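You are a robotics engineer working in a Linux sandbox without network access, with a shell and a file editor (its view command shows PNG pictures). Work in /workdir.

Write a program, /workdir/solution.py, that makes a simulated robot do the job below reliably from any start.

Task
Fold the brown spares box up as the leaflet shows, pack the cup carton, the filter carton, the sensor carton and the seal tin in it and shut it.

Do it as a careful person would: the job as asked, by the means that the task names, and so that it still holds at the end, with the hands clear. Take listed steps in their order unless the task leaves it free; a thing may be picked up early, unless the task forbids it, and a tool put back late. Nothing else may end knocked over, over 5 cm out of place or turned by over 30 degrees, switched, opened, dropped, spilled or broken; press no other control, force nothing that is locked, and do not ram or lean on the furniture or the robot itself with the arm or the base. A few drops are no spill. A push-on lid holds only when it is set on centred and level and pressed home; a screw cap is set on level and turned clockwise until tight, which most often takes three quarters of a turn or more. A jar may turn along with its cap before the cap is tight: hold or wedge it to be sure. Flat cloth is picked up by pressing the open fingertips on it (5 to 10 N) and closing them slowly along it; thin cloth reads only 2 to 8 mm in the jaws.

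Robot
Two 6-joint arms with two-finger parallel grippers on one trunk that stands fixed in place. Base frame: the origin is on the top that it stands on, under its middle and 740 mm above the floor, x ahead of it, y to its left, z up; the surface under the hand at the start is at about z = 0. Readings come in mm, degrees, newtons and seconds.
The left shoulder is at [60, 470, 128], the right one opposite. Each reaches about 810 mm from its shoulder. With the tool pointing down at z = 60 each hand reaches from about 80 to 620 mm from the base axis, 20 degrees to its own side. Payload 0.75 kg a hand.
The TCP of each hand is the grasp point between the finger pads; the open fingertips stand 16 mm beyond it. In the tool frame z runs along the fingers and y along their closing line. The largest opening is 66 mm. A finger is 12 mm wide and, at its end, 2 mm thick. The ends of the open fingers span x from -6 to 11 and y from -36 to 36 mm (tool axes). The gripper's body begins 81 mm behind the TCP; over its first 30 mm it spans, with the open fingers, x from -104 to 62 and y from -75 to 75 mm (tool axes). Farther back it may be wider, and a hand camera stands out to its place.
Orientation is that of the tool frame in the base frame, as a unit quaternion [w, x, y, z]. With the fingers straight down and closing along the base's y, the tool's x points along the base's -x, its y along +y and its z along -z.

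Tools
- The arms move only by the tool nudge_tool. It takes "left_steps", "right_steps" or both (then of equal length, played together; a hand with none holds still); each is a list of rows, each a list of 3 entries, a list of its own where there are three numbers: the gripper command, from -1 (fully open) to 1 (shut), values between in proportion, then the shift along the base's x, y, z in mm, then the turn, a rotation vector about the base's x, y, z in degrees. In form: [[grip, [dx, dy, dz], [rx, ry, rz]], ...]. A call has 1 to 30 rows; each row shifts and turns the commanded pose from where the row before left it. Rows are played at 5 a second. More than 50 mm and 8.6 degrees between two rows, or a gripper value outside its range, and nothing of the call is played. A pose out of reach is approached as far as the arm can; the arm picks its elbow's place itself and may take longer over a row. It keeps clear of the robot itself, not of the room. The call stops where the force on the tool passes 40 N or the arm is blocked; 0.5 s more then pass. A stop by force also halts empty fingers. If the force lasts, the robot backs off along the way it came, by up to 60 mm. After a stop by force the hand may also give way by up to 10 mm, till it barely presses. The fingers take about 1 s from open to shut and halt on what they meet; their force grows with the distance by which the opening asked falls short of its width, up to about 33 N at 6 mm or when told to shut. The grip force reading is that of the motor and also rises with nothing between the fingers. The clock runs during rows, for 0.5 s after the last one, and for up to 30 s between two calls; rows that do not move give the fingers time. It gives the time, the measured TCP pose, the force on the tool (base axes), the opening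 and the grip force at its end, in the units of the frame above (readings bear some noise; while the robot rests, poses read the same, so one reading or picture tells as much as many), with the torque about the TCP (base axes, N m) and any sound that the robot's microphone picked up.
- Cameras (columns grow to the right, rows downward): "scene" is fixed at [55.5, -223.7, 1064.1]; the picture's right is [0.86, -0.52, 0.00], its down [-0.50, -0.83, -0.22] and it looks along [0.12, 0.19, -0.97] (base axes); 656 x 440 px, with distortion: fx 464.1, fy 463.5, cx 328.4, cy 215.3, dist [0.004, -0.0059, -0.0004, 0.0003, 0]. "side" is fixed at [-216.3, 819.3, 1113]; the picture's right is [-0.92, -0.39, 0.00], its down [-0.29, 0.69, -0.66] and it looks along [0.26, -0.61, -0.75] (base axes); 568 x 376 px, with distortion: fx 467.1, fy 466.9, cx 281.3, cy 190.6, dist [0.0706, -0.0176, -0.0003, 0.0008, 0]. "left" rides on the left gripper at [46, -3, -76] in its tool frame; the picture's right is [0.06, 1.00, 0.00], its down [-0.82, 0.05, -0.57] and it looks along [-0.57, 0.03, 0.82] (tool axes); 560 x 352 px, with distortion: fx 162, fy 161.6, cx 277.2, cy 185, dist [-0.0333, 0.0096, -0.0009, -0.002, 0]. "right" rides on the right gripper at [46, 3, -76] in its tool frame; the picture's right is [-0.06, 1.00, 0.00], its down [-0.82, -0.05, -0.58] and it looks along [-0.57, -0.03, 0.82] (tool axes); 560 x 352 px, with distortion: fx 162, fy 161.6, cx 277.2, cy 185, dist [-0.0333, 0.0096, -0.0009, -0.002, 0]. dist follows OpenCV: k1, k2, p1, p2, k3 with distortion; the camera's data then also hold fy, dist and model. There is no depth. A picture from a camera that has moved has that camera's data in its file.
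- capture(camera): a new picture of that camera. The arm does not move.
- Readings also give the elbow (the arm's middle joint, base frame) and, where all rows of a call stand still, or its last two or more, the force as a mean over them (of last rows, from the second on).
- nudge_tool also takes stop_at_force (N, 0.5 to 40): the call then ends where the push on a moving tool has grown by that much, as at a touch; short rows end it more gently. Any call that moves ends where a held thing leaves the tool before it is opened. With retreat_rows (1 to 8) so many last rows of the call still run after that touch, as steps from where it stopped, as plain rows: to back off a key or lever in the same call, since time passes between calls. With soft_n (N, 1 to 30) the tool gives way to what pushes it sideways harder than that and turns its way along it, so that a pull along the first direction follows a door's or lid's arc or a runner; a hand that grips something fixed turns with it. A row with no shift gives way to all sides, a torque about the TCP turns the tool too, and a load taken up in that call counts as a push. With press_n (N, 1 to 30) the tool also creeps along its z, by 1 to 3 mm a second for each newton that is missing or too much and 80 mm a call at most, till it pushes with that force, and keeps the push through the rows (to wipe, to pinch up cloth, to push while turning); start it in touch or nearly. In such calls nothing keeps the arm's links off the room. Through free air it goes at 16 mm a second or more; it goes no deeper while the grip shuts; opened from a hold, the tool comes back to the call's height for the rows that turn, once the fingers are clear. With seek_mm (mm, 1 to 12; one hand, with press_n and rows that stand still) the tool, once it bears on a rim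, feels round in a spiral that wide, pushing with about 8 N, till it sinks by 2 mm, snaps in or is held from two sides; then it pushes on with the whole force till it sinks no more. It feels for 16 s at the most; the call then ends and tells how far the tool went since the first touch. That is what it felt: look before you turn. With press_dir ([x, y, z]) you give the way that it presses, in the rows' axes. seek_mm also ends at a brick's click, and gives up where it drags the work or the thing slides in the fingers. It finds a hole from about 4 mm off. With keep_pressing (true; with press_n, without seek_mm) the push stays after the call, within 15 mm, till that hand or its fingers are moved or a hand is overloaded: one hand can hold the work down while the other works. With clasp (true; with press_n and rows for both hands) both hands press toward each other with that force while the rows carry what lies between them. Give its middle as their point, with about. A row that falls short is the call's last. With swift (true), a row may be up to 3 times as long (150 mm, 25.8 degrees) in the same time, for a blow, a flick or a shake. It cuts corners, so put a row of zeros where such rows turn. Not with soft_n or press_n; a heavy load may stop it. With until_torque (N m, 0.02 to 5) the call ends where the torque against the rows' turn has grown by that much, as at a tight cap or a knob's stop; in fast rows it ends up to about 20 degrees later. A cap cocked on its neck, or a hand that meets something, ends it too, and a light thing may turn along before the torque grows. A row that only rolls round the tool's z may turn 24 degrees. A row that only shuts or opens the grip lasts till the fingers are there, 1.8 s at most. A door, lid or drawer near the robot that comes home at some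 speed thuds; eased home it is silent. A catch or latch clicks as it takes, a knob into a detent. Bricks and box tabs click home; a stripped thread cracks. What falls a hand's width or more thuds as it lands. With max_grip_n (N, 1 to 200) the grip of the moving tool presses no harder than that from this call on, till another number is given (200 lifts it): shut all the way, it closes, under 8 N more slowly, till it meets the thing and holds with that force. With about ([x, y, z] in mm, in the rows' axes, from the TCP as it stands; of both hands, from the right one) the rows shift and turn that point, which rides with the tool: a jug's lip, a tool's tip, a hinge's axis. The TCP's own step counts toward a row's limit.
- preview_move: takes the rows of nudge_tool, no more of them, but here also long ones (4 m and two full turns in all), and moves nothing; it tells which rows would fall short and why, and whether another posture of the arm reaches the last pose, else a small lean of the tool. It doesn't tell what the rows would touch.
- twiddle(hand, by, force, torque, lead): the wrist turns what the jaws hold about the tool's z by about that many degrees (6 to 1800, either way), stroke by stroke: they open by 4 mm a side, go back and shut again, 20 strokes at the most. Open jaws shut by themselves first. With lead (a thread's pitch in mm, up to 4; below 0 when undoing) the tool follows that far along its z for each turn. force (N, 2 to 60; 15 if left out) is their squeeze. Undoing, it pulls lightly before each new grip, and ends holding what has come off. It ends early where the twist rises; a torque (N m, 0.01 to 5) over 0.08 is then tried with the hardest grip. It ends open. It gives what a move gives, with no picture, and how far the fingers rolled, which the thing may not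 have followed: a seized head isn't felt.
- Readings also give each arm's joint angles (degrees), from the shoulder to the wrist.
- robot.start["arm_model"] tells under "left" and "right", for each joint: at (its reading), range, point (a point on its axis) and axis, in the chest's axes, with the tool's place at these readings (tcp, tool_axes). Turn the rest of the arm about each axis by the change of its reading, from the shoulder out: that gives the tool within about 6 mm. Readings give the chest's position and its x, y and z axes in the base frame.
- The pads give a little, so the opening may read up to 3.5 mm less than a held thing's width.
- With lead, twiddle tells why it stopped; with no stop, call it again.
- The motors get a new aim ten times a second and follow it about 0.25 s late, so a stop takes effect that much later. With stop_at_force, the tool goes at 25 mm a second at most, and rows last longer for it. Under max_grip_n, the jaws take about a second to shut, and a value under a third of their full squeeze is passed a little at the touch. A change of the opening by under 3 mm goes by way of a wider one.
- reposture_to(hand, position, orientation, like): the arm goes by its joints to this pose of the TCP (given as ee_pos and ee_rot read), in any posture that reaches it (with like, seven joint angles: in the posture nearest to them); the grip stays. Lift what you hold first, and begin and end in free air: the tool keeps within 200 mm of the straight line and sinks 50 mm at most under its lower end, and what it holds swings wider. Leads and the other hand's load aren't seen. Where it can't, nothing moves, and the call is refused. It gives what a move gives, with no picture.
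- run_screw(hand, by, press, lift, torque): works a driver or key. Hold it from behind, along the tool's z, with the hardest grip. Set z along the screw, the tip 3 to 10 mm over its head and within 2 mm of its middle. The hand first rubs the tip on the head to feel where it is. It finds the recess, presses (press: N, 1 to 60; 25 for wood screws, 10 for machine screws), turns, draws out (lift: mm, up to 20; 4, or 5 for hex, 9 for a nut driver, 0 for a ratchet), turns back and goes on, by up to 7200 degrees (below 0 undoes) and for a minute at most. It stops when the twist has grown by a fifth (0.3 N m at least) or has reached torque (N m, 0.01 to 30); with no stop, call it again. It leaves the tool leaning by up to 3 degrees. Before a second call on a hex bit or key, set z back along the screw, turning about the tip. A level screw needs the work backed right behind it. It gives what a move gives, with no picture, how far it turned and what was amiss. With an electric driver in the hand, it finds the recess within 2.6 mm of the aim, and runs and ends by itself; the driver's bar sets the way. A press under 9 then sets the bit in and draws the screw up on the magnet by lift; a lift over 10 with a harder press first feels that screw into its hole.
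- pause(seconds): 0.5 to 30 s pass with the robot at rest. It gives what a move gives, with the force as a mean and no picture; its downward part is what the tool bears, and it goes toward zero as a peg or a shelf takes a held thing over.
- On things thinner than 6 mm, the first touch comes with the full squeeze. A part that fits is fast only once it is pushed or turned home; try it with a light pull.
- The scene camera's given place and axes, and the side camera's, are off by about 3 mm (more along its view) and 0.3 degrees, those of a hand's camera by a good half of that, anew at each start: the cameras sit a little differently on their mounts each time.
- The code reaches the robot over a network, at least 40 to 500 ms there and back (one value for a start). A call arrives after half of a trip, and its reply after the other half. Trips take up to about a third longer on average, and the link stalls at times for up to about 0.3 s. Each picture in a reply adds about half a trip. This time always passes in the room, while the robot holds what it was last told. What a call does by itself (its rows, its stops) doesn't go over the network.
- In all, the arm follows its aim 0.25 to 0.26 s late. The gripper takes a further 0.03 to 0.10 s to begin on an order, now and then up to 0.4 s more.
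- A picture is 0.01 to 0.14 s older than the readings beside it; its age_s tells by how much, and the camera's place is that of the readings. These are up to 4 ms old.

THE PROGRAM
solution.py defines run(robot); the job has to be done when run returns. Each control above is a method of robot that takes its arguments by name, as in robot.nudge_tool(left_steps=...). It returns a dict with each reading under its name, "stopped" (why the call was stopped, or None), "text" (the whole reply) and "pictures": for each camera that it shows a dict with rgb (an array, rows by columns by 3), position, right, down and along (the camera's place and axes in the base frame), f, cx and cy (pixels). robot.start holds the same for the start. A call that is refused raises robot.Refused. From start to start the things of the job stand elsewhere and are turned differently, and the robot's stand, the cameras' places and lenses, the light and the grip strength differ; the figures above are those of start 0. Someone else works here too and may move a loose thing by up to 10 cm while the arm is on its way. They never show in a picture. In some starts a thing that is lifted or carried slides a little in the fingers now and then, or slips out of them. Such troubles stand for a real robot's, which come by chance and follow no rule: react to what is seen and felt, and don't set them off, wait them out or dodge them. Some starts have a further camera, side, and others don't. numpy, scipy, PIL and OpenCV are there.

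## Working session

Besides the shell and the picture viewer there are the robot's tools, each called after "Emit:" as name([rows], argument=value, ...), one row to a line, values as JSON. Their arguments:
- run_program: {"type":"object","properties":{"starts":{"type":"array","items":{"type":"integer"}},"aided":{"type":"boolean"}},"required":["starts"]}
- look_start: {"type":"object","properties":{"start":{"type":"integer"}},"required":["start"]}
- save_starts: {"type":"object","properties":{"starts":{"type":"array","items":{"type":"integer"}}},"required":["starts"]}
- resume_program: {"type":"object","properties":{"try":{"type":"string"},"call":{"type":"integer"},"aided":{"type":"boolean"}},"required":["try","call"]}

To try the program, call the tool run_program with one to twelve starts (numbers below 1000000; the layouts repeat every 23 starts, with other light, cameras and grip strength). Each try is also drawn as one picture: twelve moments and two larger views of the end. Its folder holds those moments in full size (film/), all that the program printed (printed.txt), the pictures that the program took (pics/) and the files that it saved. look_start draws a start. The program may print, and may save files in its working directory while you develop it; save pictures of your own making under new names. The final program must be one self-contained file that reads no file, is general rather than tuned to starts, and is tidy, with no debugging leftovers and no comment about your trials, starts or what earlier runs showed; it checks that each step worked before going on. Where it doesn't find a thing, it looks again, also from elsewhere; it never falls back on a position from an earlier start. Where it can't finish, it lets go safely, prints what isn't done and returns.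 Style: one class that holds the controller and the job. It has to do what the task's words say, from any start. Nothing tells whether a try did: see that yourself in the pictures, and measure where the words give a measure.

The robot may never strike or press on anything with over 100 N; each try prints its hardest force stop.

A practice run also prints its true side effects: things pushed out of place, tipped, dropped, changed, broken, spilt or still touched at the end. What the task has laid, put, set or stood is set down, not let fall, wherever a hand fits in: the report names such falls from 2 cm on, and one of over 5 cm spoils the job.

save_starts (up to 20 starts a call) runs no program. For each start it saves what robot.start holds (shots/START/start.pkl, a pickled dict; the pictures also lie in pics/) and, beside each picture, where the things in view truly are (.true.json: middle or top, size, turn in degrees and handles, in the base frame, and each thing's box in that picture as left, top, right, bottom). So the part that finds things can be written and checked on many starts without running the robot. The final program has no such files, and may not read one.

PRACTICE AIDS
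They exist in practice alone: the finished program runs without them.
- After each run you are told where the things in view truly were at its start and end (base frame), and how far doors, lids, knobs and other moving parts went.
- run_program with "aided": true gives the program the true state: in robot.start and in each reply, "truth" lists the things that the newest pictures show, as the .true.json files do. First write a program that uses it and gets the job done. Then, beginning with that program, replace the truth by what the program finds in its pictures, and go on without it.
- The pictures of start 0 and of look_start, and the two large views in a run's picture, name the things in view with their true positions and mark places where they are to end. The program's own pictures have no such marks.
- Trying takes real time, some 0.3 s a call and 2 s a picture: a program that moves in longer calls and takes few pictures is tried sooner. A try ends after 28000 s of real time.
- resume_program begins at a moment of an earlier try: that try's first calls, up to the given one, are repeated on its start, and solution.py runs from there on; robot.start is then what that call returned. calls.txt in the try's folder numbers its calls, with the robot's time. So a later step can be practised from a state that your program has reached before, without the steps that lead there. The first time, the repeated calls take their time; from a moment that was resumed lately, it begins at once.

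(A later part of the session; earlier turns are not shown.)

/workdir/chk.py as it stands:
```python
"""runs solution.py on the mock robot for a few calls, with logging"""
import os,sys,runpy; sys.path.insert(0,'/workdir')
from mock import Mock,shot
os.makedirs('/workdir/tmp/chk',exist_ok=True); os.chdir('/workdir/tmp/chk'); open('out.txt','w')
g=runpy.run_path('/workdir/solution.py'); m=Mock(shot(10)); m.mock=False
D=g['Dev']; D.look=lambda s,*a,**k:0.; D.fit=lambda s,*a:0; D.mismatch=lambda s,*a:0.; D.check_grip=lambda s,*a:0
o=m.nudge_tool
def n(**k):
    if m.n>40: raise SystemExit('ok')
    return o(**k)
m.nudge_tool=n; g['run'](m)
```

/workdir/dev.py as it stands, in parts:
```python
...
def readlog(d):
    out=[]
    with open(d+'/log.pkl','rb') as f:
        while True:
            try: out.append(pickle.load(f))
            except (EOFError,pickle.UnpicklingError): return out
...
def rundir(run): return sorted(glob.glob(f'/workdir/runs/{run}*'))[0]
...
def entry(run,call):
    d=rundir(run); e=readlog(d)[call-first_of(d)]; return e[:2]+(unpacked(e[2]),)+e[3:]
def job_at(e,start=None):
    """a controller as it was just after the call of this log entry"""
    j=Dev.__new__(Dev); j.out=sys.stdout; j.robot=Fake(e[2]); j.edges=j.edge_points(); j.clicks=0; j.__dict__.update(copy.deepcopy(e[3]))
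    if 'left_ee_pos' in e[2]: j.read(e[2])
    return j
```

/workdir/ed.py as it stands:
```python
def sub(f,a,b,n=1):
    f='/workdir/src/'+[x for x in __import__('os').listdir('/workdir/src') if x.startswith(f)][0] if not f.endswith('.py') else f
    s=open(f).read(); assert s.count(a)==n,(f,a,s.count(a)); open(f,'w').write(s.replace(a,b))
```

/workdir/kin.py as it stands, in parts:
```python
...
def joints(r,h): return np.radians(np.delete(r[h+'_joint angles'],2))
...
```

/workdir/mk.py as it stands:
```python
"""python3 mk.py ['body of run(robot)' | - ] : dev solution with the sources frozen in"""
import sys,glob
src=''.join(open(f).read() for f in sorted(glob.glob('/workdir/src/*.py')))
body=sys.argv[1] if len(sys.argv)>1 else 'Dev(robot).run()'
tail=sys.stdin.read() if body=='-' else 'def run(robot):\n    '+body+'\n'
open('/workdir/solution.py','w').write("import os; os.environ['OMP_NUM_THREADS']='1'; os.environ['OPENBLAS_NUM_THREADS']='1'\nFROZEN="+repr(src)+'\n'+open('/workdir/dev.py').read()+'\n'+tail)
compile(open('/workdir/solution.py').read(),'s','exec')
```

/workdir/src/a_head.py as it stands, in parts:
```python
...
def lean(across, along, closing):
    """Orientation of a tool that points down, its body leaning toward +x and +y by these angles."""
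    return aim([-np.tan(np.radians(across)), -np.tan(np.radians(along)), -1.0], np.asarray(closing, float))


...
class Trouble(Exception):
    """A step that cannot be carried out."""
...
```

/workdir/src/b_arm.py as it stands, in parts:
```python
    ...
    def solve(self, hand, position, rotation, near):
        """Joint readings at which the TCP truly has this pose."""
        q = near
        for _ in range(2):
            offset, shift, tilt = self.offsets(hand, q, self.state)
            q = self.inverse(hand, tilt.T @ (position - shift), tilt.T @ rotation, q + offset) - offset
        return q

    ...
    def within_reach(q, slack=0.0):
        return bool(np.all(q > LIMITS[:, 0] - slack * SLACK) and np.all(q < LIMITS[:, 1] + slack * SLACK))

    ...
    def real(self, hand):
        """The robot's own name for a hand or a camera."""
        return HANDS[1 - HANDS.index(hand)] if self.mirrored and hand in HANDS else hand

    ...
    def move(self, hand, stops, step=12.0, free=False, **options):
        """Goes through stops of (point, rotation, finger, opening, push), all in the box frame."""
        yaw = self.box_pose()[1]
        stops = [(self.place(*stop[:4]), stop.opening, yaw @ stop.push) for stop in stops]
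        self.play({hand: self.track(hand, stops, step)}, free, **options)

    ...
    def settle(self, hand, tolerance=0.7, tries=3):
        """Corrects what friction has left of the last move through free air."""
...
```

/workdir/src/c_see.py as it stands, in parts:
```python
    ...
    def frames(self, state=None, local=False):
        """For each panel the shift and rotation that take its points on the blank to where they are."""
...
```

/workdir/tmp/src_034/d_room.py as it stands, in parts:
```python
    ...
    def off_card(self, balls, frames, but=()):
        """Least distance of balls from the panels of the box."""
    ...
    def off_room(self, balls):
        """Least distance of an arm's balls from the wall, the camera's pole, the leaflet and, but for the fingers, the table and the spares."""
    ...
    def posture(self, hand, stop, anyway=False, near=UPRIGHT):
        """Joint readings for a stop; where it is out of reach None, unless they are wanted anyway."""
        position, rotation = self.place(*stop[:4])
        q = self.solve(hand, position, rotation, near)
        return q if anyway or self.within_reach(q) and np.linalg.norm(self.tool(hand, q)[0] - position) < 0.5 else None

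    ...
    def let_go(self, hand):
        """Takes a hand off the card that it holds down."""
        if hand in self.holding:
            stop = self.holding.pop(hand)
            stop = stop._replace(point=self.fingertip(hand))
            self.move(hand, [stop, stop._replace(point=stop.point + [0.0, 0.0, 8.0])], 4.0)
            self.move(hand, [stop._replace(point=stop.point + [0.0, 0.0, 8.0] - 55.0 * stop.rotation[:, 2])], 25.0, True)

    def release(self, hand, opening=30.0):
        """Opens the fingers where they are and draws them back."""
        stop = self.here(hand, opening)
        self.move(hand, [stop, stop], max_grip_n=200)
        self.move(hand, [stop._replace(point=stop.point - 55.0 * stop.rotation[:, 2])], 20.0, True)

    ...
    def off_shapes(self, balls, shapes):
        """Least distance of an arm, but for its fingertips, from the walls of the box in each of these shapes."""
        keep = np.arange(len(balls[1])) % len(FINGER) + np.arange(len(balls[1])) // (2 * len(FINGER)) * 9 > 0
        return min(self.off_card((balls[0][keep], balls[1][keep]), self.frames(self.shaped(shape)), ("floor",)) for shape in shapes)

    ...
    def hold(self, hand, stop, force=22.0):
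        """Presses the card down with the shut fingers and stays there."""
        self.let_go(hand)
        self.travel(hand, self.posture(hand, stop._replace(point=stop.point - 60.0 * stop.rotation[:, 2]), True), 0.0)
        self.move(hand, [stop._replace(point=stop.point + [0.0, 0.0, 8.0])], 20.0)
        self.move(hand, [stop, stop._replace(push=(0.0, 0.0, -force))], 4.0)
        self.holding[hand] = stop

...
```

```bash
cd /workdir; python3 - <<'EOF'
from ed import sub
sub('d_zseat', "self.hold(hand, stop, 10.0)", "self.hold(hand, stop, 17.0)")
sub('d_zseat', "push=4.0 * way - [0.0, 0.0, 10.0]", "push=5.0 * way - [0.0, 0.0, 17.0]")
sub('d_zseat', '''            rooms = [min(room, *map(self.off_room, end), 30.0) if end''', '''            rooms = [min(room, *map(self.off_room, end), 20.0) if end''')
sub('e_fold', '''            above = Stop(np.array([123.8 * s, 95.0, 50.0]), lean(0, 0, [closing, 0, 0]), 0, 50.0)
            held = Stop(np.array([121.2 * s, 95.0, -0.5]), above.rotation, 0, 30.0)
            loose = Stop(np.array([124.0 * s, 95.0, 2.0]), above.rotation, 0, 52.0)
            return ([above] + [above._replace(point=above.point - [0, 0, z]) for z in (38.0, 52.0)]
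''', '''            above = Stop(np.array([124.0 * s, 95.0, 50.0]), lean(0, 0, [closing, 0, 0]), 0, 58.0)
            held = Stop(np.array([121.2 * s, 95.0, -0.5]), above.rotation, 0, 30.0)
            loose = Stop(np.array([124.0 * s, 95.0, 2.0]), above.rotation, 0, 52.0)
            return ([above] + [above._replace(point=above.point - [0, 0, z]) for z in (40.0, 50.0)]
''')
sub('e_fold', '''        self.settle("left", 0.5)
        self.move("left", stops[2:3], 3.0)
        pinch = stops[3]._replace(point=stops[3].point - [0, 0, 1.5])
        self.move("left", [pinch._replace(opening=44.0)] + [pinch] * 4, 2.0, max_grip_n=12)
        self.check_grip''', '''        self.settle("left", 1.0)
        down = stops[2]._replace(push=(0.0, 0.0, -7.0))
        self.move("left", [stops[2], down], 3.0)
        self.move("left", [down._replace(opening=opening) for opening in np.arange(54.5, 36.0, -3.5).repeat(2)], max_grip_n=20)
        self.move("left", stops[3:4] * 3, 2.0)
        self.check_grip''')
# reach
sub('a_head', '''SLACK = np.radians([3.0, 3.0, 4.0, 4.0, 7.0, 4.0])
''', '''ENDS = np.radians([[-173, 173], [-100, 68.5], [5, 176.5], [-173, 173], [-100, 124.5], [-173, 173]])
''')
sub('b_arm', '''    def within_reach(q, slack=0.0):
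        return bool(np.all(q > LIMITS[:, 0] - slack * SLACK) and np.all(q < LIMITS[:, 1] + slack * SLACK))''',
'''    def within_reach(q):
        return bool(np.all(q > LIMITS[:, 0]) and np.all(q < LIMITS[:, 1]))''')
EOF
grep -n "within_reach\|SLACK" src/*.py; grep -n "TROUBLE\|STEP 1[01]" runs/034_start2/out.txt runs/034_start20/out.txt | cut -c1-200
```

```text
src/b_arm.py:68:    def within_reach(q):
src/b_arm.py:195:                if not self.within_reach(q, 1.0):
src/d_room.py:48:        return q if anyway or self.within_reach(q) and np.linalg.norm(self.tool(hand, q)[0] - position) < 0.5 else None
src/d_room.py:81:        for way in filter(lambda way: all(map(self.within_reach, way)), ways):
runs/034_start2/out.txt:10:[67] TROUBLE the right hand does not hold the ear
runs/034_start2/out.txt:14:[87] TROUBLE the right hand does not hold the ear
runs/034_start2/out.txt:20:[117] TROUBLE the side did not come up
runs/034_start2/out.txt:72:[314] STEP 10 square_back t 702 box [171.   21.2  -6. ]
runs/034_start2/out.txt:77:[332] TROUBLE a pose was out of reach
runs/034_start2/out.txt:78:[332] TROUBLE the left hand cannot reach [ 83.  27.  97. -47.  39. 175.]
runs/034_start2/out.txt:79:[332] TROUBLE the left hand cannot reach [ 83.  27.  97. -47.  39. 175.]
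runs/034_start2/out.txt:80:[332] TROUBLE the left hand cannot reach [ 83.  27.  97. -47.  39. 175.]
runs/034_start20/out.txt:46:[190] TROUBLE the tabs of the inner wall did not click
runs/034_start20/out.txt:47:[193] TROUBLE the right hand cannot reach [ 68.  62.  11.   1. 115.  71.]
runs/034_start20/out.txt:48:[194] TROUBLE the right hand cannot reach [ 68.  63.  11.   1. 115.  71.]
runs/034_start20/out.txt:49:[195] TROUBLE the right hand cannot reach [ 67.  63.  11.   1. 115.  70.]
```

```bash
cd /workdir; python3 - <<'EOF'
from ed import sub
sub('b_arm', '''                q = self.solve(hand, tip + (new_tip - tip) * share - now @ TIP, now, q)
                if not self.within_reach(q, 1.0):
                    raise Trouble(f"the {self.real(hand)} hand cannot reach {np.degrees(q).round()}")
''', '''                q = np.clip(self.solve(hand, tip + (new_tip - tip) * share - now @ TIP, now, q), *ENDS.T)
''')
sub('d_room', '''        """The arm's balls at each of these stops, or None where they cannot be reached one from the other."""
        swept, q = [], None
        for stop in stops:
            before, q = q, self.posture(hand, stop, near=UPRIGHT if q is None else q)
            if q is None or before is not None and np.abs(q - before).max() > 2.5:
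                return None
            swept.append(self.balls(hand, q, stop.opening))
        return swept
''', '''        """The arm's balls at each of these stops and the room that it keeps; none where they cannot be reached one from the other."""
        swept, room, q = [], np.inf, None
        for stop in stops:
            before, q = q, self.posture(hand, stop, near=UPRIGHT if q is None else q)
            if q is None or before is not None and np.abs(q - before).max() > 2.5:
                return [], -np.inf
            swept.append(self.balls(hand, q, stop.opening))
            room = min(room, self.off_room(swept[-1]), 2.0 * np.degrees(ENDS[5, 1] - np.abs(q[[3, 5]]).max()))
        return swept, room
''')
sub('d_room', '''            swept = self.swept(hand, [stop._replace(point=stop.point - 60.0 * stop.rotation[:, 2]), stop])
            if swept:
                found.append((stop, swept[1], min(*map(self.off_room, swept), self.off_shapes(swept[1], shapes))))''',
'''            swept, room = self.swept(hand, [stop._replace(point=stop.point - 60.0 * stop.rotation[:, 2]), stop])
            if swept:
                found.append((stop, swept[1], min(room, self.off_shapes(swept[1], shapes))))''')
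sub('d_room', '''            swept = self.swept(hand, plan)
            if swept:
                room = min(*map(self.off_room, swept), 3.0 * self.off_card(swept[0], self.frames()))''',
'''            swept, room = self.swept(hand, plan)
            if swept:
                room = min(room, 3.0 * self.off_card(swept[0], self.frames()))''')
sub('d_zseat', '''            swept = self.swept(hand, [stop])
            if swept and self.off_room(swept[0]) > 25.0 and len(views) < 3:''', '''            if len(views) < 3 and self.swept(hand, [stop])[1] > 25.0:''')
sub('d_zseat', '''stop.rotation[:, 2])]) for stop, _, _ in holds]''', '''stop.rotation[:, 2])])[1] for stop, _, _ in holds]''')
sub('d_zseat', '''[min(room, *map(self.off_room, end), 20.0) if end else -np.inf for (_, _, room), end in zip(holds, ends)]''', '''[min(room, end, 20.0) for (_, _, room), end in zip(holds, ends)]''')
sub('g_job', '''            self.let_go(hand)
            balls = self.balls(hand, self.joints[hand], self.width[hand])
            if min(self.off_card(balls, self.frames()), balls[0][:, 2].min()) < 25.0:
                self.release(hand, min(self.width[hand] + 16.0, OPENING))
''', '''            with suppress(Trouble):
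                self.let_go(hand)
                balls = self.balls(hand, self.joints[hand], self.width[hand])
                if min(self.off_card(balls, self.frames()), balls[0][:, 2].min()) < 25.0:
                    self.release(hand, min(self.width[hand] + 16.0, OPENING))
''')
sub('a_head','from itertools import product','from contextlib import suppress\nfrom itertools import product')
EOF
grep -n "swept(" src/*.py mock.py | cut -c1-120; python3 mk.py 'j=Dev(robot); j.last_step=4; j.run()'; python3 chk.py
```

```text
src/d_room.py:50:    def swept(self, hand, stops):
src/d_room.py:134:            swept, room = self.swept(hand, [stop._replace(point=stop.point - 60.0 * stop.rotation[:, 2
src/d_room.py:143:            swept, room = self.swept(hand, plan)
src/d_zseat.py:43:            if len(views) < 3 and self.swept(hand, [stop])[1] > 25.0:
src/d_zseat.py:80:            ends = [self.swept(hand, [stop, stop._replace(point=stop.point - 60.0 * stop.rotation[:, 2
mock.py:68:                w=s.swept(hand,plan)
ok
```

Emit:
run_program(starts=[0,2,1,5], aided=true)

```text
start 0: the program ran to its end; ended at 125 s after 62 calls; force stops 0; side effects: none; picture: runs/035_start0/film.png
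truly, at the start (base frame, mm): brown spares box middle [159.0, 139.0, 2.0], turned 18.0 degrees; cup carton middle [87.0, -313.0, 15.0], turned 79.0 degrees; brown spares box inside top [158.0, 140.0, 3.0], turned 18.0 degrees; filter carton middle [108.0, -228.0, 14.0], turned 70.0 degrees; sensor carton middle [169.0, -335.0, 14.0], turned 72.0 degrees; seal tin middle [192.0, -251.0, 14.0], turned 75.0 degrees; brown spares box right front ear middle [303.0, 82.0, 2.0], turned to -0.0 degrees (shut 90.0, open 0.0); brown spares box inner wall middle [204.0, -4.0, 2.0], turned to 0.0 degrees (shut 90.0, open 0.0); brown spares box wall top middle [196.0, 21.0, 2.0], turned to -0.0 degrees (shut 90.0, open 0.0); brown spares box front wall middle [188.0, 47.0, 2.0], turned to -0.0 degrees (shut 90.0, open 0.0); leaflet middle [486.0, 77.0, 133.0], turned -90.0 degrees; brown spares box right side middle [274.0, 175.0, 2.0], turned to 0.0 degrees (shut 90.0, open 0.0); brown spares box left front ear middle [73.0, 10.0, 2.0], turned to -0.0 degrees (shut 90.0, open 0.0); brown spares box left side middle [44.0, 102.0, 2.0], turned to 0.0 degrees (shut 90.0, open 0.0); brown spares box right back ear middle [245.0, 266.0, 2.0], turned to 0.0 degrees (shut 90.0, open 0.0); brown spares box back wall middle [130.0, 230.0, 2.0], turned to -0.0 degrees (shut 90.0, open 0.0)
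truly, at the end (base frame, mm): brown spares box middle [159.0, 139.0, 2.0], turned 18.0 degrees; cup carton middle [87.0, -313.0, 15.0], turned 79.0 degrees; brown spares box inside top [158.0, 140.0, 3.0], turned 18.0 degrees; filter carton middle [108.0, -228.0, 14.0], turned 70.0 degrees; sensor carton middle [169.0, -335.0, 14.0], turned 72.0 degrees; seal tin middle [192.0, -251.0, 14.0], turned 75.0 degrees; brown spares box right back ear middle [245.0, 266.0, 2.0], turned to 0.0 degrees (shut 90.0, open 0.0); brown spares box right lid wing middle [207.0, 352.0, 2.0], turned to 0.0 degrees (shut 90.0, open 0.0); brown spares box right side middle [274.0, 175.0, 2.0], turned to 0.0 degrees (shut 90.0, open 0.0); leaflet middle [486.0, 77.0, 133.0], turned -90.0 degrees; spares tray middle [139.0, -282.0, 6.0], turned 75.0 degrees; brown spares box back wall middle [130.0, 230.0, 2.0], turned to -0.0 degrees (shut 90.0, open 0.0); brown spares box lid middle [103.0, 316.0, 2.0], turned to 0.0 degrees (shut 90.0, open 0.0); brown spares box right front ear middle [303.0, 82.0, 2.0], turned to -0.0 degrees (shut 90.0, open 0.0); brown spares box lid flap middle [77.0, 398.0, 2.0], turned to 0.0 degrees (shut 90.0, open 0.0)
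truly, parts that move: brown spares box right front ear turns from 90 (shut) to 0 (open) degrees: -0 at the start, -0 to -0 on the way, -0 at the end; brown spares box inner wall turns from 90 (shut) to 0 (open) degrees: 0 at the start, 0 to 0 on the way, 0 at the end; brown spares box wall top turns from 90 (shut) to 0 (open) degrees: -0 at the start, -0 to -0 on the way, -0 at the end; brown spares box front wall turns from 90 (shut) to 0 (open) degrees: -0 at the start, -0 to -0 on the way, -0 at the end; brown spares box right side turns from 90 (shut) to 0 (open) degrees: 0 at the start, 0 to 0 on the way, 0 at the end; brown spares box left front ear turns from 90 (shut) to 0 (open) degrees: -0 at the start, -0 to -0 on the way, -0 at the end; brown spares box left side turns from 90 (shut) to 0 (open) degrees: 0 at the start, 0 to 0 on the way, 0 at the end; brown spares box right back ear turns from 90 (shut) to 0 (open) degrees: 0 at the start, 0 to 0 on the way, 0 at the end
Stopped, because a pose was out of reach. Not done: fold a side up; fold a side up.

start 2: the program ran to its end; ended at 367 s after 167 calls; force stops 0; side effects: none; picture: runs/035_start2/film.png
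truly, at the start (base frame, mm): brown spares box middle [179.0, -135.0, 2.0], turned -145.0 degrees; cup carton middle [260.0, 365.0, 15.0], turned -74.0 degrees; brown spares box inside top [180.0, -136.0, 3.0], turned -145.0 degrees; filter carton middle [280.0, 280.0, 14.0], turned -83.0 degrees; sensor carton middle [177.0, 347.0, 14.0], turned -81.0 degrees; seal tin middle [194.0, 261.0, 14.0], turned -78.0 degrees; brown spares box lid flap middle [337.0, -357.0, 2.0], turned to 0.0 degrees (shut 90.0, open 0.0); brown spares box lid middle [287.0, -286.0, 2.0], turned to -0.0 degrees (shut 90.0, open 0.0); brown spares box right lid wing middle [199.0, -353.0, 2.0], turned to 0.0 degrees (shut 90.0, open 0.0); brown spares box left lid wing middle [379.0, -225.0, 2.0], turned to 0.0 degrees (shut 90.0, open 0.0); spares tray middle [227.0, 314.0, 6.0], turned -78.0 degrees; brown spares box back wall middle [235.0, -213.0, 2.0], turned to -0.0 degrees (shut 90.0, open 0.0); brown spares box right back ear middle [136.0, -282.0, 2.0], turned to 0.0 degrees (shut 90.0, open 0.0); brown spares box left back ear middle [333.0, -142.0, 2.0], turned to 0.0 degrees (shut 90.0, open 0.0)
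truly, at the end (base frame, mm): brown spares box middle [219.0, -90.0, 2.0], turned -178.0 degrees; cup carton middle [260.0, 365.0, 15.0], turned -74.0 degrees; brown spares box inside top [219.0, -91.0, 3.0], turned -178.0 degrees; filter carton middle [280.0, 280.0, 14.0], turned -83.0 degrees; sensor carton middle [177.0, 347.0, 14.0], turned -81.0 degrees; seal tin middle [194.0, 261.0, 14.0], turned -78.0 degrees; brown spares box left lid wing middle [336.0, -275.0, 2.0], turned to 0.4 degrees (shut 90.0, open 0.0); brown spares box left back ear middle [325.0, -181.0, 25.0], turned to -8.1 degrees (shut 90.0, open 0.0); brown spares box lid flap middle [229.0, -362.0, 2.0], turned to 0.4 degrees (shut 90.0, open 0.0); spares tray middle [227.0, 314.0, 6.0], turned -78.0 degrees; brown spares box lid middle [226.0, -276.0, 2.0], turned to 0.0 degrees (shut 90.0, open 0.0); brown spares box back wall middle [223.0, -185.0, 2.0], turned to -0.0 degrees (shut 90.0, open 0.0); brown spares box left side middle [318.0, -86.0, 26.0], turned to 84.8 degrees (shut 90.0, open 0.0); brown spares box right lid wing middle [116.0, -283.0, 2.0], turned to 0.4 degrees (shut 90.0, open 0.0); brown spares box right back ear middle [117.0, -187.0, 25.0], turned to -17.5 degrees (shut 90.0, open 0.0); brown spares box left front ear middle [318.0, 11.0, 25.0], turned to -8.2 degrees (shut 90.0, open 0.0)
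truly, parts that move: brown spares box lid flap turns from 90 (shut) to 0 (open) degrees: 0 at the start, 0 to 0.5 on the way, 0.4 at the end; brown spares box lid turns from 90 (shut) to 0 (open) degrees: -0 at the start, -0 to 0.2 on the way, 0 at the end; brown spares box right lid wing turns from 90 (shut) to 0 (open) degrees: 0 at the start, 0 to 0.5 on the way, 0.4 at the end; brown spares box left lid wing turns from 90 (shut) to 0 (open) degrees: 0 at the start, 0 to 0.4 on the way, 0.4 at the end; brown spares box back wall turns from 90 (shut) to 0 (open) degrees: -0 at the start, -0.2 to 0.1 on the way, -0 at the end; brown spares box right back ear turns from 90 (shut) to 0 (open) degrees: 0 at the start, -36.4 to 0.4 on the way, -17.5 at the end; brown spares box left back ear turns from 90 (shut) to 0 (open) degrees: 0 at the start, -20.1 to 0.9 on the way, -8.1 at the end; brown spares box left side turns from 90 (shut) to 0 (open) degrees: 0 at the start, 0 to 143.3 on the way, 84.8 at the end

start 1: the program ran to its end; ended at 380 s after 181 calls; force stops 0; side effects: none; picture: runs/035_start1/film.png
truly, at the start (base frame, mm): brown spares box middle [163.0, 87.0, 2.0], turned 0.0 degrees; cup carton middle [127.0, -287.0, 15.0], turned -174.0 degrees; brown spares box inside top [163.0, 88.0, 3.0], turned 0.0 degrees; filter carton middle [40.0, -291.0, 14.0], turned 177.0 degrees; sensor carton middle [124.0, -202.0, 14.0], turned 179.0 degrees; seal tin middle [37.0, -204.0, 14.0], turned -178.0 degrees; brown spares box right lid wing middle [273.0, 276.0, 2.0], turned to 0.0 degrees (shut 90.0, open 0.0); brown spares box lid flap middle [163.0, 359.0, 2.0], turned to 0.0 degrees (shut 90.0, open 0.0); spares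 tray middle [82.0, -246.0, 6.0], turned -178.0 degrees; brown spares box lid middle [163.0, 273.0, 2.0], turned to 0.0 degrees (shut 90.0, open 0.0); brown spares box right back ear middle [284.0, 182.0, 2.0], turned to 0.0 degrees (shut 90.0, open 0.0); leaflet middle [471.0, 79.0, 133.0], turned -73.0 degrees
truly, at the end (base frame, mm): brown spares box middle [194.0, 73.0, 2.0], turned 8.0 degrees; cup carton middle [127.0, -287.0, 15.0], turned -174.0 degrees; brown spares box inside top [194.0, 75.0, 3.0], turned 8.0 degrees; filter carton middle [40.0, -291.0, 14.0], turned 177.0 degrees; sensor carton middle [124.0, -202.0, 14.0], turned 179.0 degrees; seal tin middle [37.0, -204.0, 14.0], turned -178.0 degrees; brown spares box right lid wing middle [277.0, 276.0, 2.0], turned to 0.2 degrees (shut 90.0, open 0.0); brown spares box right back ear middle [282.0, 181.0, 25.0], turned to -8.0 degrees (shut 90.0, open 0.0); leaflet middle [471.0, 79.0, 133.0], turned -73.0 degrees; brown spares box lid flap middle [157.0, 343.0, 2.0], turned to 0.1 degrees (shut 90.0, open 0.0); brown spares box lid middle [169.0, 258.0, 2.0], turned to -0.0 degrees (shut 90.0, open 0.0); brown spares box right side middle [292.0, 87.0, 26.0], turned to 84.9 degrees (shut 90.0, open 0.0); brown spares box back wall middle [181.0, 168.0, 2.0], turned to -0.0 degrees (shut 90.0, open 0.0); spares tray middle [82.0, -246.0, 6.0], turned -178.0 degrees; brown spares box inner wall middle [214.0, -75.0, 2.0], turned to -0.0 degrees (shut 90.0, open 0.0); brown spares box right front ear middle [309.0, -9.0, 25.0], turned to -8.1 degrees (shut 90.0, open 0.0)
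truly, parts that move: brown spares box right lid wing turns from 90 (shut) to 0 (open) degrees: 0 at the start, 0 to 0.2 on the way, 0.2 at the end; brown spares box lid flap turns from 90 (shut) to 0 (open) degrees: 0 at the start, 0 to 0.1 on the way, 0.1 at the end; brown spares box lid turns from 90 (shut) to 0 (open) degrees: 0 at the start, 0 to 0.1 on the way, -0 at the end; brown spares box right back ear turns from 90 (shut) to 0 (open) degrees: 0 at the start, -20.7 to 6 on the way, -8 at the end; brown spares box back wall turns from 90 (shut) to 0 (open) degrees: -0 at the start, -1.2 to 0.1 on the way, -0 at the end; brown spares box right side turns from 90 (shut) to 0 (open) degrees: 0 at the start, 0 to 143.6 on the way, 84.9 at the end; brown spares box left back ear turns from 90 (shut) to 0 (open) degrees: 0 at the start, -21.3 to 0.3 on the way, -8.5 at the end; brown spares box left lid wing turns from 90 (shut) to 0 (open) degrees: 0 at the start, 0 to 0.2 on the way, 0.1 at the end

start 5: the program ran to its end; ended at 123 s after 65 calls; force stops 0; side effects: none; picture: runs/035_start5/film.png
truly, at the start (base frame, mm): brown spares box middle [174.0, -128.0, 2.0], turned 160.0 degrees; cup carton middle [253.0, 334.0, 15.0], turned -86.0 degrees; brown spares box inside top [173.0, -130.0, 3.0], turned 160.0 degrees; filter carton middle [254.0, 247.0, 14.0], turned -95.0 degrees; sensor carton middle [168.0, 334.0, 14.0], turned -93.0 degrees; seal tin middle [167.0, 247.0, 14.0], turned -90.0 degrees; brown spares box left lid wing middle [213.0, -343.0, 2.0], turned to 0.0 degrees (shut 90.0, open 0.0); brown spares box left back ear middle [255.0, -259.0, 2.0], turned to 0.0 degrees (shut 90.0, open 0.0); spares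 tray middle [210.0, 291.0, 6.0], turned -90.0 degrees; brown spares box left side middle [287.0, -169.0, 2.0], turned to 0.0 degrees (shut 90.0, open 0.0); brown spares box lid flap middle [81.0, -384.0, 2.0], turned to 0.0 degrees (shut 90.0, open 0.0); brown spares box lid middle [110.0, -303.0, 2.0], turned to 0.0 degrees (shut 90.0, open 0.0); brown spares box back wall middle [141.0, -218.0, 2.0], turned to -0.0 degrees (shut 90.0, open 0.0); brown spares box left front ear middle [320.0, -77.0, 2.0], turned to -0.0 degrees (shut 90.0, open 0.0)
truly, at the end (base frame, mm): brown spares box middle [174.0, -128.0, 2.0], turned 160.0 degrees; cup carton middle [253.0, 334.0, 15.0], turned -86.0 degrees; brown spares box inside top [173.0, -130.0, 3.0], turned 160.0 degrees; filter carton middle [254.0, 247.0, 14.0], turned -95.0 degrees; sensor carton middle [168.0, 334.0, 14.0], turned -93.0 degrees; seal tin middle [167.0, 247.0, 14.0], turned -90.0 degrees; brown spares box left back ear middle [255.0, -259.0, 2.0], turned to 0.0 degrees (shut 90.0, open 0.0); brown spares box left lid wing middle [213.0, -343.0, 2.0], turned to 0.0 degrees (shut 90.0, open 0.0); spares tray middle [210.0, 291.0, 6.0], turned -90.0 degrees; brown spares box left side middle [287.0, -169.0, 2.0], turned to 0.0 degrees (shut 90.0, open 0.0); brown spares box back wall middle [141.0, -218.0, 2.0], turned to -0.0 degrees (shut 90.0, open 0.0); brown spares box lid middle [110.0, -303.0, 2.0], turned to 0.0 degrees (shut 90.0, open 0.0); brown spares box left front ear middle [320.0, -77.0, 2.0], turned to -0.0 degrees (shut 90.0, open 0.0); brown spares box lid flap middle [81.0, -384.0, 2.0], turned to 0.0 degrees (shut 90.0, open 0.0)
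truly, parts that move: brown spares box left lid wing turns from 90 (shut) to 0 (open) degrees: 0 at the start, 0 to 0 on the way, 0 at the end; brown spares box left back ear turns from 90 (shut) to 0 (open) degrees: 0 at the start, 0 to 0 on the way, 0 at the end; brown spares box left side turns from 90 (shut) to 0 (open) degrees: 0 at the start, 0 to 0 on the way, 0 at the end; brown spares box lid flap turns from 90 (shut) to 0 (open) degrees: 0 at the start, 0 to 0 on the way, 0 at the end; brown spares box lid turns from 90 (shut) to 0 (open) degrees: 0 at the start, 0 to 0 on the way, 0 at the end; brown spares box back wall turns from 90 (shut) to 0 (open) degrees: -0 at the start, -0 to -0 on the way, -0 at the end; brown spares box left front ear turns from 90 (shut) to 0 (open) degrees: -0 at the start, -0 to -0 on the way, -0 at the end; brown spares box right back ear turns from 90 (shut) to 0 (open) degrees: 0 at the start, 0 to 0 on the way, 0 at the end
Stopped, because a pose was out of reach. Not done: fold a side up; fold a side up.
```

```bash
cd /workdir; for s in 0 5 1 2; do echo == $s; cut -c1-150 runs/035_start$s/out.txt | head -34; done; python3 - <<'EOF'
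from dev import *
for r in ('035_start0','035_start5'):
  L=readlog(rundir(r))
  for c,e in enumerate(L):
    if 'out of reach' in e[2].get('text',''):
        j=job_at(e); print(c,e[4],e[2]['text'][:300].replace('\n',' | '),[np.degrees(j.joints[h]).round() for h in HANDS]); break
EOF
```

```text
== 0
[6] STEP 0 calibrate left t 9 box [163.9 139.8  17.6]
[18]   look moved 1 cpu 0.2 dbox [ 5.7  1.2 -0.4] 
[18] STEP 1 calibrate right t 32 box [159.5 138.9  17.6]
[30]   look moved 1 cpu 0.2 dbox [ 1.2  0.1 -0.4] 
[30] STEP 2 fold_side + t 59 box [161.  139.2  17.7]
[32] TROUBLE a pose was out of reach
[36]   look moved 0 cpu 0.3 dbox [ 2.3  0.3 -0.3] 
[40] TROUBLE a pose was out of reach
[46]   look moved 0 cpu 0.4 dbox [ 2.5  0.3 -0.3] 
[50] TROUBLE a pose was out of reach
[55]   look moved 0 cpu 0.4 dbox [ 2.7  0.3 -0.3] 
[59] TROUBLE a pose was out of reach
[62] END t 124 dbox [ 2.7  0.3 -0.3] 
== 5
[6] STEP 0 calibrate left t 8 box [165.9 128.1  20.1]
[18]   look moved 1 cpu 0.2 dbox [-9.  -0.6  0.1] 
[18] STEP 1 calibrate right t 30 box [167.6 127.3  20.1]
[30]   look moved 1 cpu 0.2 dbox [-6.9 -1.   0.1] 
[30] STEP 2 fold_side + t 55 box [167.7 129.   20.1]
[32] TROUBLE a pose was out of reach
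[38]   look moved 0 cpu 0.4 dbox [-6.6  0.7  0.1] 
[42] TROUBLE a pose was out of reach
[48]   look moved 0 cpu 0.4 dbox [-6.8  0.6  0.1] 
[52] TROUBLE a pose was out of reach
[57]   look moved 0 cpu 0.5 dbox [-6.9  0.4  0.1] 
[61] TROUBLE a pose was out of reach
[65] END t 123 dbox [-6.9  0.4  0.1] 
== 1
[6] STEP 0 calibrate left t 7 box [167.1  88.   -0. ]
[18]   look moved 1 cpu 0.2 dbox [ 5.4  1.  -0.1] 
[18] STEP 1 calibrate right t 28 box [167.7  87.9  -0. ]
[30]   look moved 1 cpu 0.2 dbox [ 5.2  0.8 -0. ] 
[30] STEP 2 fold_side + t 51 box [165.9  86.9  -0.1]
[45]   look r [17.6 -1.2 -0.4] moved 13 cpu 0.2 dbox [2.5 1.  0.3] 
[59]   look r [1.3 2.3 0. ] moved 3 cpu 0.2 dbox [ 2.6  0.7 -0.3] 
[59] choose left 1.0 (1,) [  0. -40.]
[67]   look l [ 0.   2.4 -0. ] moved 1 cpu 0.2 dbox [ 2.6  0.5 -0.4] 
[77] STOP stopped in row 21 (left hand): the held thing left the tool; the commanded pose is now the measured one [('fold_side', 17), ('start_side', 2
[84]   look l [-6.8  8.3 -2.1] moved 7 cpu 0.5 dbox [3.4 0.1 0.3] 
[84] TROUBLE the side did not come up
[92]   look moved 0 cpu 0.3 dbox [ 3.  -0.2  0.3] 
[94] choose left 2.0 (1,) [  0. -40.]
[102]   look l [3.  1.6 0.2] moved 1 cpu 0.2 dbox [2.7 0.1 0.2] 
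[119]   look l [-1.9  2.  -0.3] moved 2 cpu 0.5 dbox [ 2.6 -0.1  0.3] be+ 0/6
[119] choose left 19.0 (-1, 25.0) None
[124]   look l [ 3.9 -3.1  0.5] moved 1 cpu 0.2 dbox [ 2.  -0.1  0.3] be+ 0/6
[135]   look l [ 2.6 -2.8  0.8] moved 3 cpu 0.6 dbox [ 2.9  0.1 -0.6] fe+ -0/-8 be+ 0/-8
[135]   done s+ 87/85
[135] STEP 3 fold_side - t 277 box [193.9  77.1   9.4]
[135] choose left 9.0 (1,) [  0. -40.]
[145]   look l [ 0.8  3.7 -0.2] moved 2 cpu 0.2 dbox [ 2.2 -0.7 -0.5] fe+ -0/-8
[162]   look l [ 1.2  1.  -0.6] moved 2 cpu 0.6 dbox [ 3.  -0.5  0.1] fe+ -0/-8
[162] choose left 20.0 (1, 45.0) None
[166]   look l [-0.3  2.4 -0.5] moved 1 cpu 0.2 dbox [ 2.7 -1.   0.2] fe+ -0/-8
[177]   look l [-3.2 -2.4  1.4] moved 4 cpu 0.6 dbox [ 2.3 -1.1 -0.3] fe+ -0/-8 fe- 0/-8 be- 0/-8
[177]   done s- 85/85
[181] END t 379 dbox [ 2.3 -0.1 -0.3] fe+ -0/-8 be+ 0/-8
== 2
[6] STEP 0 calibrate left t 7 box [176.6 130.1 -35.5]
[18]   look moved 1 cpu 0.2 dbox [-2.9 -5.8 -0.4] 
[18] STEP 1 calibrate right t 28 box [174.7 128.8 -35.4]
[30]   look moved 0 cpu 0.2 dbox [-4.6 -6.3 -0.4] 
[30] STEP 2 fold_side + t 53 box [175.4 132.3 -35.3]
[48]   look r [23.8  5.   3.8] moved 18 cpu 0.2 dbox [-4.5 -2.1  0.1] 
[62]   look r [-1.7  0.3 -1.6] moved 3 cpu 0.2 dbox [-4.6 -1.1 -0.3] 
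[62] choose left 11.0 (1,) [  0. -40.]
[70]   look l [-1.5  2.9 -1. ] moved 1 cpu 0.2 dbox [-4.4 -1.4 -0.2] 
[87]   look l [-1.3  3.9 -3.3] moved 1 cpu 0.6 dbox [-5.2 -1.6 -0.2] 
[87] choose left 20.0 (1, 25.0) None
[91]   look l [2.9 0.7 1.1] moved 0 cpu 0.2 dbox [-4.6 -1.7 -0.2] 
[102]   look l [2.2 0.9 1.5] moved 1 cpu 0.6 dbox [-5.3 -1.   0. ] fe+ -0/-8 be+ 0/-8
[102]   done s+ 85/85
[102] STEP 3 fold_side - t 219 box [210.7  90.    0. ]
[102] choose left 9.0 (1,) None
[106]   look l [-0.7 -0.9  1.2] moved 0 cpu 0.2 dbox [-5.  -0.9 -0.1] fe+ 0/-8
[122]   look l [ 1.5 -0.5 -1.2] moved 1 cpu 0.5 dbox [-4.9 -1.6 -0.3] s- 24/28 fe+ 0/-8
[122] choose left 20.0 (1, 25.0) None
[126]   look l [-1.6  3.  -0.6] moved 1 cpu 0.2 dbox [-4.6 -2.  -0.3] fe+ 0/-8
[137]   look l [-2.6 -2.8  1.3] moved 5 cpu 0.6 dbox [-5.6 -1.1  0.3] s- 74/86 fe- 0/-11 be- 0/-11 fe+ 0/-8 be+ 0/-8
[137] TROUBLE the side does not stay up
[143]   look moved 1 cpu 0.4 dbox [-4.9 -1.5  0.1] be- 0/-11 fe+ 0/-8 be+ 0/-8
[145] choose left 20.0 (1, 25.0) [ 20. -20.]
[153]   look l [-0.4  0.  -0.9] moved 0 cpu 0.2 dbox [-4.8 -1.2  0.1] fe- 0/-11 be- -0/-11 fe+ 0/-8 be+ 0/-8
[163]   look l [-2.4  0.6  1.5] moved 1 cpu 0.7 dbox [-4.8 -1.2  0.1] fe- 0/-18 be- -0/-18 fe+ 0/-8 be+ 0/-8
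[163]   done s- 89/88
[167] END t 367 dbox [-4.8 -1.2  0.1] be- -0/-18 fe+ 0/-8 be+ 0/-8
32 [('seat_box', 6), ('slide_blank', 13), ('hold', 4), ('move', 4)] time_s: 67.1 | left_ee_pos: [112.1, 309.0, 44.1] | left_ee_rot: [0.132, 0.833, 0.509, -0.17] | left_contact_force: [1.1, 3.7, 9.8] | left_torque: [0.16, 0.24, -0.18] | left_grip_width: 0.0 | left_grasp_force: 24.3 | left_joint angles: [45.4, -34.5, 0.0, 162.3, 32.0, 46.1, -93.1] | left_elbow: [-26.7, 556.4, 410.6] |  [array([ 45., -35., 162.,  32.,  46., -93.]), array([20., -6., 84.,  0., 95., 75.])]
32 [('seat_box', 6), ('slide_blank', 13), ('hold', 4), ('move', 4)] time_s: 62.5 | left_ee_pos: [383.1, 352.2, 295.7] | left_ee_rot: [0.041, -0.461, 0.885, -0.043] | left_contact_force: [6.2, -3.2, 1.6] | left_torque: [-0.05, -0.04, -0.04] | left_grip_width: 65.9 | left_grasp_force: 0.0 | left_joint angles: [20.1, -6.3, 0.0, 84.5, -0.1, 95.0, 75.0] | left_elbow: [86.5, 459.8, 430.9 [array([ 47., -29., 161.,  32.,  42., -96.]), array([20., -6., 85., -0., 95., 75.])]
```

```bash
cd /workdir; python3 - <<'EOF'
from dev import *
e=entry('035_start0',32); print(e[2]['text'][-420:])
EOF
python3 show.py 035_start1 68 80; python3 show.py 035_start1 103 115;  python3 show.py 035_start1 146 158; python3 show.py 035_start2 71 83
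```

```text
.6]
right_ee_rot: [0.041, 0.461, 0.885, 0.045]
right_contact_force: [7.5, 3.2, 1.9]
right_torque: [0.12, -0.16, 0.0]
right_grip_width: 66.1
right_grasp_force: 0.0
right_joint angles: [20.0, -6.2, 0.0, 84.4, 0.1, 94.8, 74.9]
right_elbow: [85.6, -461.6, 434.1]
left joints allow a turn about the tool's z of: [10.0, -10.0]
chest position: [-0.0, -0.0, 127.9]
chest axes: [[1.0, 0.0, 0.0], [0.0, 1.0, 0.0], [0.0, 0.0, 1.0]]
68 fold_side17.start_side13 l [124.6 96.1 8.6] err[1 1 -1] F[1 -4 5] w58.1 box[193 86 10 0]
69 _side17.start_side14.settle4.wait1 box[193 86 10 0]
70 fold_side17.start_side14.settle9 l [124. 92.6 12.6] err[0 -2 3] F[-1 1 -8] w58.1 box[193 85 10 0]
71 _side17.start_side14.settle4.wait1 box[193 85 10 0]
72 fold_side17.start_side14.settle9 l [123.6 94.1 10.6] err[0 -1 1] F[3 -6 3] w58.1 box[193 85 10 0]
73 _side17.start_side14.settle4.wait1 box[193 85 10 0]
74 fold_side17.start_side16 l [124.5 95.2 6.5] err[0 0 7] F[0 -2 28] w58.3 box[193 85 10 0]
75 fold_side17.start_side17 l [120.2 94. 6.1] err[-4 -1 6] F[-8 5 26] w44.6 box[193 85 10 0]
76 fold_side17.start_side18 l [121.2 93.5 4.9] err[0 -2 5] F[4 -5 1] w41.2 box[193 84 10 0]
77 fold_side17.start_side20 l [113.2 91.9 17.8] err[1 -3 -3] F[-5 1 -2] w30.1 box[193 85 10 0] s+=16 be+=3 STOP
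78 fold_side17.start_side20 l [114.4 92.5 25.3] err[2 -2 5] F[1 -4 3] w30.5 r [0.8 -43. 5.3] err[1 -4 -1] F[7 14 14] w0.2 box[195 82 8 0] s+=13
79 fold_side17.start_side21.wait1 box[195 82 8 0]
80 fold_side17.start_side22 l [90.4 91.2 48.3] err[3 -4 7] F[1 1 -9] w52.7 box[194 81 8 0]
103 fold_side17.start_side13 l [123.1 95.4 10.4] err[-1 0 0] F[2 -2 5] w58.1 box[194 80 8 0] s+=13 be+=4
104 _side17.start_side14.settle4.wait1 box[194 80 8 0]
105 fold_side17.start_side14.settle9 l [123.3 94.2 9.9] err[-1 -1 0] F[-6 9 0] w58.1 box[194 80 8 0]
106 _side17.start_side14.settle4.wait1 box[194 79 8 0]
107 fold_side17.start_side14.settle9 l [121.8 97.4 9.5] err[-2 2 -1] F[2 -4 0] w58.1 box[194 79 8 0]
108 _side17.start_side14.settle4.wait1 box[194 79 8 0]
109 fold_side17.start_side14.settle9 l [126.1 92.1 12.2] err[2 -3 2] F[-2 3 -6] w58.1 box[194 79 8 0]
110 fold_side17.start_side16 l [124.6 94.7 5.2] err[1 0 5] F[1 -1 21] w58.0 box[194 79 8 0]
111 fold_side17.start_side17 l [121.1 94.1 2.9] err[-3 -1 3] F[-3 2 16] w40.1 box[194 79 8 0] be+=-1
112 fold_side17.start_side18 l [121. 94. 3.1] err[0 -1 4] F[7 -10 -2] w40.1 box[194 79 8 0] s+=14
113 fold_side17.start_side20 l [111.5 93.1 23.5] err[-1 -2 3] F[0 -6 6] w40.1 box[194 79 8 0] s+=68
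114 fold_side17.start_side21.wait1 box[194 79 8 0]
115 fold_side17.start_side22 l [88.3 92.4 46.3] err[1 -3 5] F[2 3 -8] w52.2 box[194 78 8 0] s+=37 be+=6
146 fold_side17.start_side13 l [-122.5 95.8 11.5] err[1 1 2] F[-1 -3 6] w58.4 box[192 76 10 0] s+=85 fe+=-8
147 _side17.start_side14.settle4.wait1 box[192 76 10 0]
148 fold_side17.start_side14.settle9 l [-123.4 97.5 9.4] err[1 3 -1] F[1 7 0] w58.4 box[192 76 10 0]
149 _side17.start_side14.settle4.wait1 box[192 75 10 0]
150 fold_side17.start_side14.settle9 l [-123.5 97.2 8.7] err[0 2 -1] F[2 12 -1] w58.4 box[192 75 10 0]
151 _side17.start_side14.settle4.wait1 box[192 75 10 0]
152 fold_side17.start_side14.settle9 l [-124.4 91.7 17.] err[0 -3 7] F[0 -10 -3] w58.4 box[192 75 10 0]
153 fold_side17.start_side16 l [-124.2 94.5 5.1] err[0 0 5] F[-1 -1 28] w58.4 box[192 75 10 0]
154 fold_side17.start_side17 l [-121.2 94.8 2.3] err[3 0 2] F[3 -5 20] w41.5 box[192 75 9 0]
155 fold_side17.start_side18 l [-121.8 94.1 2.7] err[-1 -1 3] F[-5 -2 -5] w41.5 box[192 75 10 0]
156 fold_side17.start_side20 l [-112.3 94. 22.1] err[0 -1 1] F[-8 9 4] w41.5 box[192 74 9 0] s-=54 be-=-3
157 fold_side17.start_side21.wait1 box[192 74 9 0]
158 fold_side17.start_side22 l [-86. 91.5 45.1] err[1 -3 4] F[-3 1 -8] w52.4 box[192 74 9 0] s-=28 be-=0
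71 fold_side17.start_side13 l [125.1 97. 9.4] err[1 2 -1] F[2 -1 5] w58.0 box[217 93 0 0]
72 _side17.start_side14.settle4.wait1 box[217 93 0 0]
73 fold_side17.start_side14.settle9 l [122.3 92.8 11.8] err[-2 -2 2] F[0 0 -8] w58.0 box[217 93 0 0]
74 _side17.start_side14.settle4.wait1 box[217 93 0 0]
75 fold_side17.start_side14.settle9 l [123.8 97.6 8.8] err[0 3 -1] F[0 -2 1] w58.0 box[217 93 0 0]
76 _side17.start_side14.settle4.wait1 box[217 93 0 0]
77 fold_side17.start_side14.settle9 l [123.7 93.2 10.5] err[0 -2 0] F[-7 9 0] w58.0 box[217 93 0 0]
78 fold_side17.start_side16 l [123.7 92.7 5.4] err[0 -2 5] F[-1 2 22] w58.2 box[217 93 0 0]
79 fold_side17.start_side17 l [119.1 92. 5.3] err[-5 -3 5] F[-3 1 23] w46.5 box[217 92 -1 0]
80 fold_side17.start_side18 l [121.2 91.7 4.6] err[0 -3 5] F[0 0 -3] w41.5 box[217 92 -1 0]
81 fold_side17.start_side20 l [112.8 89.5 24.8] err[0 -5 4] F[0 -4 7] w41.0 box[217 92 -1 0] s+=51
82 fold_side17.start_side21.wait1 box[217 92 -1 0]
83 fold_side17.start_side22 l [87.3 92.2 42.2] err[0 -3 1] F[5 -9 -6] w52.3 box[217 92 0 0] s+=27
```

```bash
cd /workdir; cat > tmp/t7.py <<'EOF'
import sys; sys.path.insert(0,'/workdir')
from dev import *
rows=[]
for r in ('034_start10','034_start2','034_start20','035_start0','035_start5','035_start1'):
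  L=readlog(rundir(r))
  for c,e in enumerate(L):
    if e[0]=='nudge_tool':
        j=job_at(e)
        for h in HANDS:
            if j.real(h)+'_steps' in e[1]:
                b=j.balls(h,j.joints[h],j.width[h]); n=len(FINGER)*2+len(PALM); P=b[0][:n]; sh=A([60,-470*SIGN[h],128.])
                d=np.hypot(np.linalg.norm(P[:,:2]-sh[:2],axis=1),np.maximum(P[:,2]-128,0))-b[1][:n]
                rows.append((d.min(),int(d.argmin()),r,c,h,np.degrees(j.joints[h]).round(),'out of reach' in e[2]['text'],e[4][-3:]))
for x in sorted(rows,key=lambda x:x[0])[:16]: print(round(x[0]),*x[1:])
e=entry('035_start0',32); print([l for l in e[2]['text'].split('\n') if 'reach' in l])
EOF
python3 tmp/t7.py | cut -c1-200
```

```text
55 14 035_start0 39 left [ 37. -42. 159.  28.  60. -94.] False [('slide_blank', 13), ('hold', 3), ('travel', 34)]
56 14 035_start0 31 left [ 38. -42. 159.  27.  59. -93.] False [('slide_blank', 13), ('hold', 3), ('travel', 34)]
56 14 035_start0 58 left [ 36. -42. 159.  28.  60. -94.] False [('slide_blank', 13), ('hold', 3), ('travel', 34)]
57 14 035_start0 49 left [ 37. -42. 159.  28.  59. -93.] False [('slide_blank', 13), ('hold', 3), ('travel', 34)]
61 14 035_start0 42 left [ 33. -45. 156.  27.  66. -94.] False [('back_off', 7), ('release', 4), ('move', 4)]
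62 14 035_start5 60 left [ 37. -38. 158.  28.  57. -97.] False [('slide_blank', 13), ('hold', 3), ('travel', 34)]
62 14 035_start0 41 left [ 45. -35. 163.  32.  47. -93.] False [('back_off', 7), ('release', 3), ('move', 4)]
62 14 035_start0 59 left [ 44. -35. 163.  32.  47. -93.] True [('slide_blank', 13), ('hold', 4), ('move', 4)]
62 14 035_start0 60 left [ 44. -35. 163.  32.  47. -93.] True [('back_off', 7), ('release', 3), ('move', 4)]
63 14 035_start0 40 left [ 44. -35. 162.  32.  47. -93.] True [('slide_blank', 13), ('hold', 4), ('move', 4)]
63 14 035_start0 51 left [ 45. -35. 163.  32.  46. -93.] True [('back_off', 7), ('release', 3), ('move', 4)]
63 14 035_start0 50 left [ 45. -35. 163.  32.  46. -93.] True [('slide_blank', 13), ('hold', 4), ('move', 4)]
64 14 035_start0 32 left [ 45. -35. 162.  32.  46. -93.] True [('slide_blank', 13), ('hold', 4), ('move', 4)]
66 14 035_start5 31 left [ 39. -38. 157.  26.  57. -94.] False [('slide_blank', 13), ('hold', 3), ('travel', 34)]
67 14 035_start5 63 left [ 35. -40. 155.  26.  62. -96.] False [('back_off', 7), ('release', 4), ('move', 4)]
69 14 035_start5 34 left [ 37. -40. 155.  26.  61. -95.] False [('back_off', 7), ('release', 4), ('move', 4)]
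["left hand out of reach, approached as far as the arm can: row 3 (row 3: the arm would meet the robot's body; short by 16.0 mm and 0.0 degrees)"]
```

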